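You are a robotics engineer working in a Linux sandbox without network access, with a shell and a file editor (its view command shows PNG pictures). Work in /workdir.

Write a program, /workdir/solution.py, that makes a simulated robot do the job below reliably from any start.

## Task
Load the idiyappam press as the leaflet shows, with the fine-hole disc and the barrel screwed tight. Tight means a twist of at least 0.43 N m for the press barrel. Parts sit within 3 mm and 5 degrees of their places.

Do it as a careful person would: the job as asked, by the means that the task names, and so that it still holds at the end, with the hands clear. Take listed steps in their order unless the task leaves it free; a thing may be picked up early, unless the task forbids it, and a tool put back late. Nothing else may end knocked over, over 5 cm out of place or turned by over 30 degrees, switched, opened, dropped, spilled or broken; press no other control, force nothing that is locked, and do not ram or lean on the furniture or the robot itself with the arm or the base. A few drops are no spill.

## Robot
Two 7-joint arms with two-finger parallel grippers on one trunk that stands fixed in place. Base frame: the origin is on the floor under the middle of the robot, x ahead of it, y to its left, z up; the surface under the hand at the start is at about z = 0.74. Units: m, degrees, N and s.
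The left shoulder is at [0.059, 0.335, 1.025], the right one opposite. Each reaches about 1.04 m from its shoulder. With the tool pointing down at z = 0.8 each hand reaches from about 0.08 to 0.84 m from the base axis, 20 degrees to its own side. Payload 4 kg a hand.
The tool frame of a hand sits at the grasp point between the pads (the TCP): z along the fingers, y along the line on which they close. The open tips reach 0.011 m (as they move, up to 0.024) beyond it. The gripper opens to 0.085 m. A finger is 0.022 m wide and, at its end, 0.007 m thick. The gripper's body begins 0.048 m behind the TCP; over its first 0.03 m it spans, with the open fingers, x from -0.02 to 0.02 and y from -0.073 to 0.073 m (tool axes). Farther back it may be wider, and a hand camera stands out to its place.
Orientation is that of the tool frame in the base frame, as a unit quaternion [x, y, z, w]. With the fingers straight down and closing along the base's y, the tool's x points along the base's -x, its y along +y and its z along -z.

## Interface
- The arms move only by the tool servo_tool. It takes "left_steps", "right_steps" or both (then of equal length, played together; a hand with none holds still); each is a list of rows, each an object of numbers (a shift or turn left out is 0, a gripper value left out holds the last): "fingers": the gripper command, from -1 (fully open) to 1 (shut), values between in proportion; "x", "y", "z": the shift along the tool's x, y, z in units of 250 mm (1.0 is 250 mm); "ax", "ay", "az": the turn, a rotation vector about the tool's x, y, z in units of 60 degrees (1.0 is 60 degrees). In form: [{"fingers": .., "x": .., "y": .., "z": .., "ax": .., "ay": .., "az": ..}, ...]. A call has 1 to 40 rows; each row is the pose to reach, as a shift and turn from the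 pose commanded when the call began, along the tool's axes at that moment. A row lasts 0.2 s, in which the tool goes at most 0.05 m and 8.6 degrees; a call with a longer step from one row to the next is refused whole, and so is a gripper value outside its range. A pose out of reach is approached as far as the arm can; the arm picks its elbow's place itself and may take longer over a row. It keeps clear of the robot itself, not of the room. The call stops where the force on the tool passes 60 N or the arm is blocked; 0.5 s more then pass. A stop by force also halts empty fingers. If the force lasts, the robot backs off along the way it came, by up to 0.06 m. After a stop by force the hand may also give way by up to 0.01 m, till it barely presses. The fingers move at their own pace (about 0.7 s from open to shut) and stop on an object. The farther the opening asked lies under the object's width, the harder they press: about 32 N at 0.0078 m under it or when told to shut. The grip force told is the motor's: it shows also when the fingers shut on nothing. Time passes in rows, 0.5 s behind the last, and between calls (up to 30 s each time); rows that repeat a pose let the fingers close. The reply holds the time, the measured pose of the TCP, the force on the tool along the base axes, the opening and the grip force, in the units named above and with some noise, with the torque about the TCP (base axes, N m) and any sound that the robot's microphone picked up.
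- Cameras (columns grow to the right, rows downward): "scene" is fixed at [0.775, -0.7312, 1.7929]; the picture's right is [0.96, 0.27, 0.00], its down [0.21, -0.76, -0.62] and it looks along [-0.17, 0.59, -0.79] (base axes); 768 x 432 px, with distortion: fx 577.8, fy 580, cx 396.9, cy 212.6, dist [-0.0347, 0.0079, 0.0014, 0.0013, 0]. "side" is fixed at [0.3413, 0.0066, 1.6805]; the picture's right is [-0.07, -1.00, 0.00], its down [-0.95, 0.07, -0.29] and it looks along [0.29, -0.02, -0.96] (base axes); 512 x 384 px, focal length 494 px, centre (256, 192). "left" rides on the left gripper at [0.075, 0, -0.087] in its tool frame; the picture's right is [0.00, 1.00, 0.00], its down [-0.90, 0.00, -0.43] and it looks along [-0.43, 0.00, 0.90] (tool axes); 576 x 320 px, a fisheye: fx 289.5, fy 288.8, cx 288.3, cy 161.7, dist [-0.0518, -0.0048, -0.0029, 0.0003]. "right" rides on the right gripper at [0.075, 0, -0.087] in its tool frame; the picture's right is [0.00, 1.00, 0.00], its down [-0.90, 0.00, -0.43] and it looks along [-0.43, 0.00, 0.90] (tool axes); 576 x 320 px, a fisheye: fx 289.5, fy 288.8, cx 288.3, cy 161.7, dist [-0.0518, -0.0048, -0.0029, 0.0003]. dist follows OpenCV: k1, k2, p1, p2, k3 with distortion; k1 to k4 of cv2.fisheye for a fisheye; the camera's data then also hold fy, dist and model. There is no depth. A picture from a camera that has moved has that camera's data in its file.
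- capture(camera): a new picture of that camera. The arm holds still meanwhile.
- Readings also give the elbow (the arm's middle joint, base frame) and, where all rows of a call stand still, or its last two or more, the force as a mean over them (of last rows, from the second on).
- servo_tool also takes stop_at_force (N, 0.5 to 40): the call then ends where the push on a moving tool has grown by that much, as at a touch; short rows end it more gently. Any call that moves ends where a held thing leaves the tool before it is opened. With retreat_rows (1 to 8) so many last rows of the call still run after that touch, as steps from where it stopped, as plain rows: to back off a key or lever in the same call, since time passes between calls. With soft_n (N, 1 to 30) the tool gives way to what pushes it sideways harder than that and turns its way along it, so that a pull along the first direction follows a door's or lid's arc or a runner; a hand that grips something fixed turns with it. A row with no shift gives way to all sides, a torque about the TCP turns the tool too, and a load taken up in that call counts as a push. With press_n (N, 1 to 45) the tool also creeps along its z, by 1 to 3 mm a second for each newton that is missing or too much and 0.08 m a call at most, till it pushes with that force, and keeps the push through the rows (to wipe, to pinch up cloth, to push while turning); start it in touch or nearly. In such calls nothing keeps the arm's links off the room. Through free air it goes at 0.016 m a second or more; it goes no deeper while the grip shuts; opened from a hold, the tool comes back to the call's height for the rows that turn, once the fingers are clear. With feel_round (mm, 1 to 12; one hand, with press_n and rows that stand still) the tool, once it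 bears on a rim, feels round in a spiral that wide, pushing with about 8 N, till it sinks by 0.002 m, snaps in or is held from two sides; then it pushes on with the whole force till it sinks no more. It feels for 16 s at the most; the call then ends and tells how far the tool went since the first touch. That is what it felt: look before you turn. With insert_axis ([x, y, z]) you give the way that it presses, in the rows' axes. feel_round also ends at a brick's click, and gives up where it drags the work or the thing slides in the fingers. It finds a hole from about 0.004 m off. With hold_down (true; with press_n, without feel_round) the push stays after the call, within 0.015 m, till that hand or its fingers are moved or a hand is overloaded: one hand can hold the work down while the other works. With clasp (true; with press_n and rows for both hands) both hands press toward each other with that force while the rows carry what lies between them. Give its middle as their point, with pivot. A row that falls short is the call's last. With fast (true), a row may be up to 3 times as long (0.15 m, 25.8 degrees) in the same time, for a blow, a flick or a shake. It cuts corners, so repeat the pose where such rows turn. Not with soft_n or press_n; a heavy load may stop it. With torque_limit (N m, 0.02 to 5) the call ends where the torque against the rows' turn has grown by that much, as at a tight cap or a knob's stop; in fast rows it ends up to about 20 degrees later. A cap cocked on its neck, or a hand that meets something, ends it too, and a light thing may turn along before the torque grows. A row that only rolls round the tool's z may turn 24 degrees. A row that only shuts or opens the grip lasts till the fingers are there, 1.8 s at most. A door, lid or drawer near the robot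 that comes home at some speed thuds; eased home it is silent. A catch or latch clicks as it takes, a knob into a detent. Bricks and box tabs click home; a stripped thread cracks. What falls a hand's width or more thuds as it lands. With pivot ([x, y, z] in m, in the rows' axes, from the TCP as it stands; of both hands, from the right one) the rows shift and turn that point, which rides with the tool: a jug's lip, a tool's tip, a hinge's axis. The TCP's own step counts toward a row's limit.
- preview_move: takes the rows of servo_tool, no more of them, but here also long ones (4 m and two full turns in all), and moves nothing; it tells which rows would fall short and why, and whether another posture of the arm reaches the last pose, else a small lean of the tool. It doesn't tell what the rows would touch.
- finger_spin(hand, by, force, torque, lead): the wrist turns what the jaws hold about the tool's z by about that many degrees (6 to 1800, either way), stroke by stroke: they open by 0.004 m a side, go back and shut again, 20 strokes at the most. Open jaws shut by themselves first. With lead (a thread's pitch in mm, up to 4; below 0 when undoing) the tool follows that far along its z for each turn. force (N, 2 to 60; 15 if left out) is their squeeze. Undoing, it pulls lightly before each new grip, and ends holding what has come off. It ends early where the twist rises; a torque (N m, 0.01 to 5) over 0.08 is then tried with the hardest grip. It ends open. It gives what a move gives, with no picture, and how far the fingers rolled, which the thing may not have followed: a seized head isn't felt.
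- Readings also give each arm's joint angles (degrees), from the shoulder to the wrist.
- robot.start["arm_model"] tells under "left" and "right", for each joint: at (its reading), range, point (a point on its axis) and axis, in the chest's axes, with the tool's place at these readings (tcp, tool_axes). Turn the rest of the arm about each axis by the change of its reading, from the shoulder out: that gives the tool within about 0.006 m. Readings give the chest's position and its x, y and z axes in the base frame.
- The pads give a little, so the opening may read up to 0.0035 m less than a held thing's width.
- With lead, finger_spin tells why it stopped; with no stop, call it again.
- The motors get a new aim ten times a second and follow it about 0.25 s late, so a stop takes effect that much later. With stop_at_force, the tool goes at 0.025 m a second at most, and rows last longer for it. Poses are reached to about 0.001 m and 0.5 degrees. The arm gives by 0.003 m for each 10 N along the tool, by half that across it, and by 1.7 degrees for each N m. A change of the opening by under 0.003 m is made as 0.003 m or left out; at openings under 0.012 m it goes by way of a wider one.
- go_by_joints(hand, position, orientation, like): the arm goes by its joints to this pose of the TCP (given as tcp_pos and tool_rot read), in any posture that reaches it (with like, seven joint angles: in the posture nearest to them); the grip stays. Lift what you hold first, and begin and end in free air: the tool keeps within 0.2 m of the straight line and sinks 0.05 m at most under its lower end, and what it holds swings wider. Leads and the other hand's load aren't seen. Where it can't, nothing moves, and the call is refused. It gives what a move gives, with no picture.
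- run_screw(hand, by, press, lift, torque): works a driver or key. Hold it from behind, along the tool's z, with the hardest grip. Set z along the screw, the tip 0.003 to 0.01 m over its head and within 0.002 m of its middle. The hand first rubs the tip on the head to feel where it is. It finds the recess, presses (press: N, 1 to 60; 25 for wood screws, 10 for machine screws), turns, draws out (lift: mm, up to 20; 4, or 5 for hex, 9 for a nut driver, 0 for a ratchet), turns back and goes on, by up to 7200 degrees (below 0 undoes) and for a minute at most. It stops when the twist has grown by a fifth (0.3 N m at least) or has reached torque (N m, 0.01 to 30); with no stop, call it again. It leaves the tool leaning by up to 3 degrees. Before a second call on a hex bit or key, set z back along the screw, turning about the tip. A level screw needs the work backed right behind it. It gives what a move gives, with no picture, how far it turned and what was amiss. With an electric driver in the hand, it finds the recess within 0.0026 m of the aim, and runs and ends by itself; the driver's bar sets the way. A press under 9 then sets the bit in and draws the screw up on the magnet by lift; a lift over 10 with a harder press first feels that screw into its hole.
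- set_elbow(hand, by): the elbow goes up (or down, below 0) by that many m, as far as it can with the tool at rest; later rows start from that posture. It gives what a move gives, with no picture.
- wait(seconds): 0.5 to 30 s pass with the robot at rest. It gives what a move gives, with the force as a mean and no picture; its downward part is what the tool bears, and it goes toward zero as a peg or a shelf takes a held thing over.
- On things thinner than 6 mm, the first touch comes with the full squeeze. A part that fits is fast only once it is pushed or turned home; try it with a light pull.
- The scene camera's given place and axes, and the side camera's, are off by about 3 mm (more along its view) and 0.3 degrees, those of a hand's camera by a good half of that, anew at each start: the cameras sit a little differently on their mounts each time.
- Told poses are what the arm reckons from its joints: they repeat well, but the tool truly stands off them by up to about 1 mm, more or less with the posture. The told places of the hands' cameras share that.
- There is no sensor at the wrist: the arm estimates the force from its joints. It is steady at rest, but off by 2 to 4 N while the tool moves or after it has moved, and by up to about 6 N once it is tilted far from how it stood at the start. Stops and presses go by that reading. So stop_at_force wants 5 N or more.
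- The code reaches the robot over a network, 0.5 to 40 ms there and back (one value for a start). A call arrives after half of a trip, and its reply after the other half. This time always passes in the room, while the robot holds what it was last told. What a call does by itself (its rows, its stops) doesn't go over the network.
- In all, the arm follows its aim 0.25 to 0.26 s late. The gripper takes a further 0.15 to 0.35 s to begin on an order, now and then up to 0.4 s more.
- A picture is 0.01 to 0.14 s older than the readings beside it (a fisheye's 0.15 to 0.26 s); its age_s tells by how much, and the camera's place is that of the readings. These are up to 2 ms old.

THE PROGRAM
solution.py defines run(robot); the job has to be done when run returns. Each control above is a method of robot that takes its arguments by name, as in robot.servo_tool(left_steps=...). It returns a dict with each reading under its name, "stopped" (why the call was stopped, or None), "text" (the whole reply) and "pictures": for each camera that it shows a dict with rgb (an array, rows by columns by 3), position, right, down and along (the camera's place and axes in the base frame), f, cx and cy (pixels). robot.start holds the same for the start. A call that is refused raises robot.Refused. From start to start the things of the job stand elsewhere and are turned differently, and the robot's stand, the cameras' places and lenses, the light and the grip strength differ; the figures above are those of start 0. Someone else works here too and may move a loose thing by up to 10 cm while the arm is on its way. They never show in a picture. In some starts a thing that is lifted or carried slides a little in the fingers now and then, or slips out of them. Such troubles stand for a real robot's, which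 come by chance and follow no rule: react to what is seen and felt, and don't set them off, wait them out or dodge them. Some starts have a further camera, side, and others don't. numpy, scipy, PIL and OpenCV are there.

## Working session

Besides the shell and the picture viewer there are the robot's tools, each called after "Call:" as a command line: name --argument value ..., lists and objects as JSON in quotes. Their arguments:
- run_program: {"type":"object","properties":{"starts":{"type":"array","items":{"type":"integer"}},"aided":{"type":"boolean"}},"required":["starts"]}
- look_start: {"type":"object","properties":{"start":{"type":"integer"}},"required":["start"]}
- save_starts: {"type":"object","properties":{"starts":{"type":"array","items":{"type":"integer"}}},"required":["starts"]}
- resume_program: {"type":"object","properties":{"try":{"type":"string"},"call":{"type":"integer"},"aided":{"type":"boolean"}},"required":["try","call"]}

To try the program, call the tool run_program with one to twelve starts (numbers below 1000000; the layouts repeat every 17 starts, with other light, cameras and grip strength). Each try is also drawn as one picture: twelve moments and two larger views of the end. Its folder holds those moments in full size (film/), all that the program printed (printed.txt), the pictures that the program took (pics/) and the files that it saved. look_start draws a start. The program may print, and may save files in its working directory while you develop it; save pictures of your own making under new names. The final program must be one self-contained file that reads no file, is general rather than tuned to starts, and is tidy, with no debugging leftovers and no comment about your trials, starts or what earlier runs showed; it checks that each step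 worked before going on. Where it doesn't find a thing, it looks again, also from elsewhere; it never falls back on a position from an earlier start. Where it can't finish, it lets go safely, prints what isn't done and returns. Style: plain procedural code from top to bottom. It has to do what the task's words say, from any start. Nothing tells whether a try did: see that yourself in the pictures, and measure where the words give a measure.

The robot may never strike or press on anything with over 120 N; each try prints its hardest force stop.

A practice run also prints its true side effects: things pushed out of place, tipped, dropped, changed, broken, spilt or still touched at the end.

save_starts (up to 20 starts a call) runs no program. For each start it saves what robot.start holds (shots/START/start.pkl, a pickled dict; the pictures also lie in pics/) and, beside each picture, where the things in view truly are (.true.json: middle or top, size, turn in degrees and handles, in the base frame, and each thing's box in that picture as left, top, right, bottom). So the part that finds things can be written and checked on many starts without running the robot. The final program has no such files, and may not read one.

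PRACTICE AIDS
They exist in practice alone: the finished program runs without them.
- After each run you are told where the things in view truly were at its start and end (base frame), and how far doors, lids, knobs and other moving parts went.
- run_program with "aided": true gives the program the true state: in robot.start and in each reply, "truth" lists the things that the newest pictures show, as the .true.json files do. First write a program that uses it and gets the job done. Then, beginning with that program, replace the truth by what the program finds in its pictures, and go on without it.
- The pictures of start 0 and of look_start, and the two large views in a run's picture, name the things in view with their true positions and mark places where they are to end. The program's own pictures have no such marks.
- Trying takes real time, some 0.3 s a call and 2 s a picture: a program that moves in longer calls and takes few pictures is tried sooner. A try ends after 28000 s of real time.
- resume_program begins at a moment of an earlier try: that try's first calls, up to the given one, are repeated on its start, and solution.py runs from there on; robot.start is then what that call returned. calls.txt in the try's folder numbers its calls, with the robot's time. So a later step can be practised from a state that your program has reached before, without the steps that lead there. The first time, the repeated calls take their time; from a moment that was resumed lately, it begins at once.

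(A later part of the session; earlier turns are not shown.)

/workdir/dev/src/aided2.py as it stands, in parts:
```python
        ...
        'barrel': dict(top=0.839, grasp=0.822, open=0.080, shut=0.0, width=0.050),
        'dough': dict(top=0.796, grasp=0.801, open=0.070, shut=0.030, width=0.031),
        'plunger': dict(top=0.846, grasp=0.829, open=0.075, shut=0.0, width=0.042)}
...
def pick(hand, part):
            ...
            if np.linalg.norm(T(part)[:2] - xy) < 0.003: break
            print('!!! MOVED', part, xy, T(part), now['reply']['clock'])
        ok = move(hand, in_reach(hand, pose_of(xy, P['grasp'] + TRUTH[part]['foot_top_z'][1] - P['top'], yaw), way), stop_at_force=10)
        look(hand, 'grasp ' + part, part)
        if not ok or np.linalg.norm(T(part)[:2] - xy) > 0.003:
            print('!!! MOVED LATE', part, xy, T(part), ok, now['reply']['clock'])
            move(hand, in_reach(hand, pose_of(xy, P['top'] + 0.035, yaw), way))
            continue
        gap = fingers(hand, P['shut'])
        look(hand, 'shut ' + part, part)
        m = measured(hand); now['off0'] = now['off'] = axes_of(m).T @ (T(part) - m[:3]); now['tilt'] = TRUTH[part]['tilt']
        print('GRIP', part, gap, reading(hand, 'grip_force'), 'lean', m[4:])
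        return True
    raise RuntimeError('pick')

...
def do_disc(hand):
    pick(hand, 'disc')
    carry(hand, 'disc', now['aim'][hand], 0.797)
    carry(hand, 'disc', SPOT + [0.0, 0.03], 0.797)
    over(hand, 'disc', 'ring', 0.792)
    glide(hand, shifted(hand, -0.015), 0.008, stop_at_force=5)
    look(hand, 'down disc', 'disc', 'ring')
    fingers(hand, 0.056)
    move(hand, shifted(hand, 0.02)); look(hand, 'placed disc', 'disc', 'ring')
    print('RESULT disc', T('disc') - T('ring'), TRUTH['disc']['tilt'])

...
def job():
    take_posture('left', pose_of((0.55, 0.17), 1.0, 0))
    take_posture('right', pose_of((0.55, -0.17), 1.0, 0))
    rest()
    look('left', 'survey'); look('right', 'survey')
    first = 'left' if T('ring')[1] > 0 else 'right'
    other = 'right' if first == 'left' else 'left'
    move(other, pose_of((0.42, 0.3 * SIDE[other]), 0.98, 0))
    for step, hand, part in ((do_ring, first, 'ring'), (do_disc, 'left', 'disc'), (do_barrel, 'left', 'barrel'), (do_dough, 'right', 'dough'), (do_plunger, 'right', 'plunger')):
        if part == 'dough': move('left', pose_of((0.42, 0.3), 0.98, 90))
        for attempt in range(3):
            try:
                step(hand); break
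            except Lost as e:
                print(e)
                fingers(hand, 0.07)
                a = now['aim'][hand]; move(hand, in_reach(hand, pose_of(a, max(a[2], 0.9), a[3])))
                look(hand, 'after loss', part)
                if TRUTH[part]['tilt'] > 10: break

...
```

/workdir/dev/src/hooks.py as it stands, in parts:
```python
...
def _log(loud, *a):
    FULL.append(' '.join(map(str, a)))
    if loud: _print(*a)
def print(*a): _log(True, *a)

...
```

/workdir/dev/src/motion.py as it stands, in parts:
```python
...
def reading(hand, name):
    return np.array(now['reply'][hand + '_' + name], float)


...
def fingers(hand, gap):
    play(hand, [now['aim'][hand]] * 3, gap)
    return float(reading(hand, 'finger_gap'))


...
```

Call:
run_program --starts '[1,2,3,4,10,14]' --aided true

```text
start 1: the program ran to its end; ended at 132 s after 123 calls; force stops 0; side effects: none; picture: runs/017_start1/film.png
truly, at the start (base frame, m): press ring middle [0.598, -0.039, 0.751], turned -112.0 degrees; fine-hole disc middle [0.551, 0.213, 0.757], turned -95.0 degrees; dough roll middle [0.561, -0.189, 0.77], turned -102.0 degrees; press plunger middle [0.65, -0.248, 0.795], turned -102.0 degrees; press barrel middle [0.656, 0.203, 0.791], turned -95.0 degrees; slot disc middle [0.545, 0.143, 0.757], turned -95.0 degrees; star disc middle [0.557, 0.282, 0.757], turned -95.0 degrees; blue tray middle [0.606, 0.208, 0.748], turned -95.0 degrees; green tray middle [0.606, -0.239, 0.745], turned -102.0 degrees; leaflet middle [0.856, -0.051, 0.873], turned -91.0 degrees
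truly, at the end (base frame, m): press ring middle [0.45, 0.0, 0.751], turned -113.0 degrees; fine-hole disc middle [0.45, -0.001, 0.745], turned -96.0 degrees; dough roll middle [0.449, -0.002, 0.772], turned -101.0 degrees; press plunger middle [0.45, 0.0, 0.849], turned -63.0 degrees; press barrel middle [0.45, 0.0, 0.799], turned 117.0 degrees; slot disc middle [0.545, 0.143, 0.757], turned -95.0 degrees; star disc middle [0.558, 0.282, 0.757], turned -95.0 degrees; blue tray middle [0.606, 0.208, 0.748], turned -95.0 degrees; green tray middle [0.606, -0.239, 0.745], turned -102.0 degrees; leaflet middle [0.856, -0.051, 0.873], turned -91.0 degrees
GRIP ring 0.0585 36.6 lean [0.3617 0.0217]
GRIP disc 0.0489 11.8 lean [-0.1693 -0.1544]
RESULT disc [ 0.    -0.001 -0.006] 0
GRIP barrel 0.0497 36.4 lean [-0.1017 -0.0529]
RESULT barrel [0.    0.    0.049] 0
GRIP dough 0.0317 3.8 lean [ 0.081  -0.1403]
RESULT dough [-0.001 -0.002 -0.026] 0
GRIP plunger 0.0421 36.2 lean [-0.1613  0.0165]
RESULT plunger [0.   0.   0.05] 0 -63.0 117.0

start 2: the program ran to its end; ended at 131 s after 127 calls; force stops 0; side effects: none; picture: runs/017_start2/film.png
truly, at the start (base frame, m): press ring middle [0.597, 0.052, 0.751], turned -105.0 degrees; fine-hole disc middle [0.566, 0.242, 0.757], turned -91.0 degrees; dough roll middle [0.559, -0.142, 0.77], turned -92.0 degrees; press plunger middle [0.657, -0.186, 0.795], turned -92.0 degrees; press barrel middle [0.671, 0.24, 0.791], turned -91.0 degrees; star disc middle [0.567, 0.312, 0.757], turned -91.0 degrees; blue tray middle [0.621, 0.241, 0.748], turned -91.0 degrees; slot disc middle [0.564, 0.172, 0.757], turned -91.0 degrees; green tray middle [0.612, -0.184, 0.745], turned -92.0 degrees
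truly, at the end (base frame, m): press ring middle [0.45, -0.001, 0.751], turned -105.0 degrees; fine-hole disc middle [0.451, -0.001, 0.745], turned -94.0 degrees; dough roll middle [0.45, -0.003, 0.772], turned -96.0 degrees; press plunger middle [0.45, -0.001, 0.849], turned -63.0 degrees; press barrel middle [0.45, -0.001, 0.799], turned 117.0 degrees; star disc middle [0.567, 0.312, 0.757], turned -91.0 degrees; slot disc middle [0.564, 0.172, 0.757], turned -91.0 degrees; blue tray middle [0.621, 0.241, 0.748], turned -91.0 degrees; green tray middle [0.612, -0.184, 0.745], turned -92.0 degrees; leaflet middle [0.866, 0.045, 0.873], turned -94.0 degrees
!!! MOVED ring [0.597 0.052] [0.524 0.076 0.751] 9.7
GRIP ring 0.0588 31.2 lean [0.2736 0.3094]
GRIP disc 0.0488 12.0 lean [0. 0.]
RESULT disc [ 0.     0.001 -0.006] 0
GRIP barrel 0.0496 31.4 lean [0. 0.]
RESULT barrel [0.    0.    0.049] 0
GRIP dough 0.0316 3.5 lean [ 0.2435 -0.4209]
RESULT dough [ 0.    -0.002 -0.027] 0
GRIP plunger 0.042 31.2 lean [-0.0855 -0.2415]
RESULT plunger [0.   0.   0.05] 0 -63.0 117.0

start 3: the program ran to its end; ended at 147 s after 124 calls; force stops 0; side effects: none; picture: runs/017_start3/film.png
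truly, at the start (base frame, m): press ring middle [0.652, -0.071, 0.751], turned -88.0 degrees; fine-hole disc middle [0.593, 0.16, 0.757], turned -88.0 degrees; dough roll middle [0.603, -0.259, 0.77], turned -95.0 degrees; press plunger middle [0.699, -0.308, 0.795], turned -95.0 degrees; press barrel middle [0.698, 0.163, 0.791], turned -88.0 degrees; star disc middle [0.59, 0.23, 0.757], turned -88.0 degrees; slot disc middle [0.595, 0.09, 0.757], turned -88.0 degrees; green tray middle [0.654, -0.304, 0.745], turned -95.0 degrees; blue tray middle [0.648, 0.162, 0.748], turned -88.0 degrees
truly, at the end (base frame, m): press ring middle [0.452, 0.0, 0.751], turned -99.0 degrees; fine-hole disc middle [0.453, 0.0, 0.745], turned -86.0 degrees; dough roll middle [0.452, 0.0, 0.772], turned -87.0 degrees; press plunger middle [0.452, 0.0, 0.849], turned -63.0 degrees; press barrel middle [0.452, 0.0, 0.799], turned 117.0 degrees; slot disc middle [0.595, 0.09, 0.757], turned -88.0 degrees; star disc middle [0.59, 0.23, 0.757], turned -88.0 degrees; blue tray middle [0.648, 0.162, 0.748], turned -88.0 degrees; green tray middle [0.654, -0.304, 0.745], turned -95.0 degrees
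!!! MOVED ring [ 0.652 -0.071] [ 0.707 -0.052  0.751] 22.8
GRIP ring 0.0589 31.7 lean [ 0.1108 -0.0292]
GRIP disc 0.0488 15.8 lean [ 0.003 -0.162]
RESULT disc [ 0.001  0.    -0.006] 0
GRIP barrel 0.0496 31.1 lean [-0.1181  0.1965]
RESULT barrel [0.    0.    0.049] 0
GRIP dough 0.0307 4.8 lean [ 0.0808 -0.1404]
RESULT dough [ 0.     0.    -0.027] 0
GRIP plunger 0.0419 31.3 lean [0.0846 0.0772]
RESULT plunger [0.   0.   0.05] 0 -63.0 117.0

start 4: the program ran to its end; ended at 129 s after 129 calls; force stops 0; side effects: none; picture: runs/017_start4/film.png
truly, at the start (base frame, m): press ring middle [0.645, 0.004, 0.751], turned -89.0 degrees; fine-hole disc middle [0.602, 0.178, 0.757], turned -80.0 degrees; dough roll middle [0.603, -0.19, 0.77], turned -88.0 degrees; press plunger middle [0.704, -0.226, 0.795], turned -88.0 degrees; press barrel middle [0.705, 0.196, 0.791], turned -80.0 degrees; star disc middle [0.59, 0.247, 0.757], turned -80.0 degrees; slot disc middle [0.614, 0.109, 0.757], turned -80.0 degrees; blue tray middle [0.656, 0.187, 0.748], turned -80.0 degrees; green tray middle [0.659, -0.228, 0.745], turned -88.0 degrees
truly, at the end (base frame, m): press ring middle [0.452, 0.0, 0.751], turned -89.0 degrees; fine-hole disc middle [0.452, 0.001, 0.745], turned -80.0 degrees; dough roll middle [0.452, 0.001, 0.772], turned -100.0 degrees; press plunger middle [0.451, 0.0, 0.849], turned -62.0 degrees; press barrel middle [0.452, 0.0, 0.799], turned 118.0 degrees; slot disc middle [0.614, 0.109, 0.757], turned -80.0 degrees; star disc middle [0.59, 0.247, 0.757], turned -80.0 degrees; blue tray middle [0.656, 0.187, 0.748], turned -80.0 degrees; green tray middle [0.659, -0.228, 0.745], turned -88.0 degrees
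GRIP ring 0.0584 42.4 lean [0.0813 0.1403]
GRIP disc 0.0488 20.7 lean [-0.1473 -0.1755]
RESULT disc [ 0.     0.    -0.006] 0
GRIP barrel 0.0496 42.3 lean [ 0.1597 -0.0282]
RESULT barrel [0.    0.    0.049] 0
GRIP dough 0.0292 6.6 lean [0.2807 0.162 ]
RESULT dough [ 0.     0.001 -0.027] 0
GRIP plunger 0.042 42.7 lean [0. 0.]
RESULT plunger [-0.001  0.     0.05 ] 0 -62.0 118.0

start 10: the program ran to its end; ended at 166 s after 150 calls; force stops 0; side effects: press dough broken; picture: runs/017_start10/film.png
truly, at the start (base frame, m): press ring middle [0.696, -0.036, 0.751], turned -84.0 degrees; fine-hole disc middle [0.658, 0.185, 0.757], turned -83.0 degrees; dough roll middle [0.668, -0.196, 0.77], turned -91.0 degrees; press plunger middle [0.767, -0.237, 0.795], turned -91.0 degrees; press barrel middle [0.762, 0.198, 0.791], turned -83.0 degrees; star disc middle [0.649, 0.254, 0.757], turned -83.0 degrees; slot disc middle [0.666, 0.115, 0.757], turned -83.0 degrees; blue tray middle [0.712, 0.192, 0.748], turned -83.0 degrees; green tray middle [0.722, -0.236, 0.745], turned -91.0 degrees
truly, at the end (base frame, m): press ring middle [0.449, 0.001, 0.751], turned -84.0 degrees; fine-hole disc middle [0.449, 0.0, 0.745], turned -82.0 degrees; dough roll middle [0.73, -0.157, 0.77], turned -97.0 degrees; press plunger middle [0.449, 0.001, 0.814], turned -63.0 degrees; press barrel middle [0.449, 0.001, 0.799], turned 117.0 degrees; slot disc middle [0.666, 0.115, 0.757], turned -83.0 degrees; star disc middle [0.649, 0.254, 0.757], turned -83.0 degrees; blue tray middle [0.712, 0.192, 0.748], turned -83.0 degrees; green tray middle [0.722, -0.236, 0.745], turned -91.0 degrees
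GRIP ring 0.0579 42.1 lean [ 0.2216 -0.0589]
GRIP disc 0.0489 20.8 lean [-0.1618 -0.0094]
RESULT disc [ 0.    -0.001 -0.006] 0
GRIP barrel 0.0495 42.6 lean [ 0.444  -0.2557]
RESULT barrel [ 0.    -0.001  0.049] 0
!!! MOVED dough [ 0.668 -0.196] [ 0.73  -0.162  0.77 ] 91.5
    97.4 R aim [ 0.73  -0.162  0.801] [-30.   0.   0.] err [ 0.2 -0.5 -0.6] [ 0.1  0.1 -0.1] gap 0.0309 0.2 F [-0.1, 0.0, 0.3] Mz -0.05 j7 125.4  STOP stopped in row 3 (right hand): the held thing left the tool; the commanded pose is now the measured one 
GRIP dough 0.0309 0.2 lean [ 0.0812 -0.1403]
!!! SLID dough [-0.3  1.7 19.9] tilt 0 gap 0.0303 0.0 t 98.4
!!! SLID dough [-200.5   32.4    1.4] tilt 0 gap 0.0303 0.0 t 101.4
!!! LOST dough {'name': 'dough roll', 'centre': [0.73, -0.161, 0.77], 'size': [0.038, 0.038, 0.052], 'yaw': -93.0, 'tilt': 0, 'foot_top_z': [0.744, 0.796]} at hand [  0.5402  -0.0906   0.8206 -30.0178   0.081   -0.1403]
   114.7 R aim [ 0.73  -0.161  0.801] [-30.   0.   0.] err [-0.3  0.3 -0.5] [-0.   0.1 -0. ] gap 0.0303 0.1 F [-1.1, 0.0, 0.7] Mz -0.22 j7 125.6  STOP stopped in row 3 (right hand): the held thing left the tool; the commanded pose is now the measured one 
GRIP dough 0.0303 0.1 lean [ 0.1107 -0.0297]
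!!! SLID dough [-1.3  0.8 19. ] tilt 0 gap 0.0303 0.0 t 115.7
!!! SLID dough [-199.1   34.     1.4] tilt 0 gap 0.0303 0.0 t 118.7
!!! LOST dough {'name': 'dough roll', 'centre': [0.731, -0.161, 0.77], 'size': [0.038, 0.038, 0.052], 'yaw': -93.0, 'tilt': 0, 'foot_top_z': [0.744, 0.796]} at hand [  0.5397  -0.0906   0.82   -30.0178   0.1107  -0.0297]
GRIP dough 0.0309 1.1 lean [ 0.081  -0.1403]
!!! SLID dough [-0.4 -0.2 19.5] tilt 0 gap 0.0303 0.0 t 132.4
!!! SLID dough [-200.4   34.2    0.7] tilt 0 gap 0.0303 0.0 t 135.5
!!! LOST dough {'name': 'dough roll', 'centre': [0.73, -0.162, 0.77], 'size': [0.038, 0.038, 0.052], 'yaw': -93.0, 'tilt': 0, 'foot_top_z': [0.744, 0.796]} at hand [  0.5399  -0.0905   0.8199 -30.0178   0.1107  -0.0297]
GRIP plunger 0.042 41.9 lean [ 0.4038 -0.2454]
RESULT plunger [0.    0.    0.015] 0 -63.0 117.0

start 14: the program ran to its end; ended at 135 s after 123 calls; force stops 0; side effects: none; picture: runs/017_start14/film.png
truly, at the start (base frame, m): press ring middle [0.694, 0.087, 0.751], turned -105.0 degrees; fine-hole disc middle [0.645, 0.326, 0.757], turned -97.0 degrees; dough roll middle [0.65, -0.096, 0.77], turned -81.0 degrees; press plunger middle [0.756, -0.12, 0.795], turned -81.0 degrees; press barrel middle [0.749, 0.312, 0.791], turned -97.0 degrees; slot disc middle [0.636, 0.256, 0.757], turned -97.0 degrees; star disc middle [0.654, 0.395, 0.757], turned -97.0 degrees; green tray middle [0.711, -0.127, 0.745], turned -81.0 degrees; blue tray middle [0.7, 0.319, 0.748], turned -97.0 degrees
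truly, at the end (base frame, m): press ring middle [0.452, 0.0, 0.751], turned -109.0 degrees; fine-hole disc middle [0.452, 0.0, 0.745], turned -102.0 degrees; dough roll middle [0.451, 0.0, 0.772], turned -68.0 degrees; press plunger middle [0.452, 0.0, 0.849], turned -56.0 degrees; press barrel middle [0.452, 0.0, 0.799], turned 119.0 degrees; slot disc middle [0.636, 0.256, 0.757], turned -97.0 degrees; star disc middle [0.654, 0.395, 0.757], turned -97.0 degrees; green tray middle [0.711, -0.127, 0.745], turned -81.0 degrees; blue tray middle [0.7, 0.319, 0.748], turned -97.0 degrees
GRIP ring 0.0588 32.9 lean [0. 0.]
GRIP disc 0.0487 13.0 lean [ 0.0758 -0.0859]
RESULT disc [ 0.     0.001 -0.006] 0
GRIP barrel 0.0496 32.7 lean [ 0.0511 -0.1026]
RESULT barrel [0.    0.    0.049] 0
!!! MOVED dough [ 0.65  -0.096] [ 0.668 -0.15   0.77 ] 91.5
GRIP dough 0.0316 3.8 lean [0.251  0.0511]
!!! SLID dough [-0.4 -0.4  1.7] tilt 0 gap 0.0316 3.6 t 101.7
RESULT dough [-0.001  0.    -0.027] 0
GRIP plunger 0.042 32.3 lean [3.3665 0.5876]
!!! SLID plunger [0.  0.9 1.2] tilt 0 gap 0.042 32.0 t 123.8
RESULT plunger [0.   0.   0.05] 0 -56.0 119.0
```

```bash
cd /workdir; grep -E "LOOK.*(dough|plunger)" runs/017_start14/full.txt | cut -c1-150 | sed -e 's/  */ /g'; grep -A4 "hover dough" runs/017_start10/full.txt | head -14 | cut -c1-190 | sed -e 's/  */ /g'; du -sh runs; df -h /workdir | tail -1
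```

```text
LOOK 29 high dough dough [ 0.65 -0.096 0.77 ] yaw -81.0 tilt 0 tool [ -0.4 -1.5 119.5]
LOOK 30 hover dough dough [ 0.668 -0.15 0.77 ] yaw -83.0 tilt 0 tool [-42.9 -38.2 60.7]
LOOK 31 hover dough dough [ 0.668 -0.15 0.77 ] yaw -83.0 tilt 0 tool [-0.7 -0.6 60.4]
LOOK 32 grasp dough dough [ 0.668 -0.15 0.77 ] yaw -83.0 tilt 0 tool [ 0. -0.7 30.9]
LOOK 33 shut dough dough [ 0.668 -0.15 0.77 ] yaw -83.0 tilt 0 tool [ 0.2 -0.6 31.3]
LOOK 34 held dough dough [ 0.667 -0.149 0.789] yaw -83.0 tilt 0 tool [ 0.6 -0.3 30.9]
LOOK 35 held dough dough [ 0.54 -0.089 0.788] yaw -83.0 tilt 0 tool [ 0.2 0.2 31.6]
LOOK 36 held dough dough [ 0.54 -0.089 0.883] yaw -80.0 tilt 0 tool [-0.3 -0.2 33.3]
LOOK 37 held dough dough [0.45 0.001 0.883] yaw -80.0 tilt 0 tool [-0.4 0.6 33.3]
LOOK 38 held dough dough [0.451 0. 0.878] yaw -80.0 tilt 0 tool [-0.1 -0. 32.6]
LOOK 39 down dough barrel [0.452 0. 0.799] yaw 119.0 tilt 0 tool [-0.7 -0.2 72.8] | dough [0.451 0. 0.839] yaw -80.0 tilt 0 tool [ 0.1 -0.6 32.8
LOOK 40 placed dough barrel [0.452 0. 0.799] yaw 119.0 tilt 0 tool [ -1. -0.3 113.4] | dough [0.451 0. 0.772] yaw -68.0 tilt 0 tool [ -0.1 -1
LOOK 41 inside barrel [0.452 0. 0.799] yaw 119.0 tilt 0 tool [75.1 -1.1 99.5] | dough [0.451 0. 0.772] yaw -68.0 tilt 0 tool [ 76. -1.7 126.5]
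LOOK 42 high plunger plunger [ 0.756 -0.12 0.795] yaw -81.0 tilt 0 tool [ -0.4 -12.7 110.4]
LOOK 43 hover plunger plunger [ 0.756 -0.12 0.795] yaw -81.0 tilt 0 tool [-0.6 -8.2 86. ]
LOOK 44 grasp plunger plunger [ 0.756 -0.12 0.795] yaw -81.0 tilt 0 tool [-0.5 -2.5 33.9]
LOOK 45 shut plunger plunger [ 0.758 -0.12 0.796] yaw -81.0 tilt 3 tool [-0.8 -0.2 34.2]
LOOK 46 held plunger plunger [ 0.758 -0.119 0.814] yaw -81.0 tilt 4 tool [-0.7 -0.8 34.9]
LOOK 47 held plunger plunger [ 0.56 -0.07 0.811] yaw -78.0 tilt 0 tool [-0.6 0.1 36.1]
LOOK 48 held plunger plunger [ 0.56 -0.07 0.913] yaw -56.0 tilt 0 tool [-0.5 0.4 36.5]
LOOK 49 held plunger plunger [0.45 0.001 0.913] yaw -56.0 tilt 0 tool [ 0. 0.5 36.5]
LOOK 50 held plunger plunger [0.451 0. 0.904] yaw -56.0 tilt 0 tool [-0.2 -0.5 36.8]
LOOK 51 down plunger barrel [0.452 0. 0.799] yaw 119.0 tilt 0 tool [ 0.1 0.5 86.9] | plunger [0.452 0. 0.849] yaw -56.0 tilt 0 tool [-0.2 0.6 
LOOK 52 placed plunger plunger [0.452 0. 0.849] yaw -56.0 tilt 0 tool [ 0.4 0.4 97.1]
LOOK 30 hover dough dough [ 0.73 -0.162 0.77 ] yaw -95.0 tilt 0 tool [-36. 60.8 61.5]
!!! MOVED dough [ 0.668 -0.196] [ 0.73 -0.162 0.77 ] 91.5
 92.9 R aim [ 0.73 -0.162 0.831] [-30. 0. 0.] err [ 0.7 -0.9 -0.2] [-0. 0.1 -0.1] gap 0.0705 0.1 F [-1.1, 0.2, -1.1] Mz -0.03 j7 126.2 
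LOOK 31 hover dough dough [ 0.73 -0.162 0.77 ] yaw -95.0 tilt 0 tool [ 1.2 0.5 60.8]
 94.9 R aim [ 0.73 -0.162 0.801] [-30. 0. 0.] err [ 0. -0.7 -0.3] [-0. -0. -0.1] gap 0.0705 0.1 F [-0.3, 0.9, -0.9] Mz 0.01 j7 125.4 {'stop_at_force': 10} 
LOOK 32 grasp dough dough [ 0.73 -0.162 0.77 ] yaw -95.0 tilt 0 tool [ 0.4 0.7 30.7]
 97.4 R aim [ 0.73 -0.162 0.801] [-30. 0. 0.] err [ 0.2 -0.5 -0.6] [ 0.1 0.1 -0.1] gap 0.0309 0.2 F [-0.1, 0.0, 0.3] Mz -0.05 j7 125.4 STOP stopped in row 3 (right hand): the held
LOOK 33 shut dough dough [ 0.729 -0.162 0.77 ] yaw -95.0 tilt 0 tool [ 1.4 -0.1 30.4]
--
LOOK 39 hover dough dough [ 0.73 -0.161 0.77 ] yaw -93.0 tilt 0 tool [-0.2 0.3 61.1]
 112.3 R aim [ 0.73 -0.161 0.801] [-30. 0. 0.] err [-0.3 0.4 0. ] [ 0.1 0.1 -0.1] gap 0.0705 0.2 F [-0.5, 0.8, -0.2] Mz -0.07 j7 125.6 {'stop_at_force': 10} 
LOOK 40 grasp dough dough [ 0.73 -0.161 0.77 ] yaw -93.0 tilt 0 tool [-0.4 -0.2 31. ]
 114.7 R aim [ 0.73 -0.161 0.801] [-30. 0. 0.] err [-0.3 0.3 -0.5] [-0. 0.1 -0. ] gap 0.0303 0.1 F [-1.1, 0.0, 0.7] Mz -0.22 j7 125.6 STOP stopped in row 3 (right hand): the held
LOOK 41 shut dough dough [ 0.73 -0.161 0.77 ] yaw -93.0 tilt 0 tool [-0.4 -0.1 30.5]
368M	runs
/dev/vda        252G  1.8G   80G   3% /
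```

```bash
cd /workdir; python3 - <<'E'
s=open('dev/src/aided2.py').read()
s=s.replace("""        gap = fingers(hand, P['shut'])
""","""        if part == 'dough':
            out = []
            for g in (0.0415, 0.0384, 0.0353, 0.0322):
                gap = fingers(hand, g); out.append((gap, float(reading(hand, 'grip_force'))))
            print('DOUGH', out)
        else:
            gap = fingers(hand, P['shut'])
""").replace("shut=0.030, width=0.031","shut=0.030, width=0.032")
s=s.replace("        print('GRIP'","        _log(False, 'GRIP'").replace("    print('RESULT","    _log(False, 'RESULT")
open('dev/src/aided2.py','w').write(s)
E
cat dev/src/motion.py dev/src/hooks.py dev/src/aided2.py > solution.py; python3 -c "import solution"
```

```text
(no output)
```

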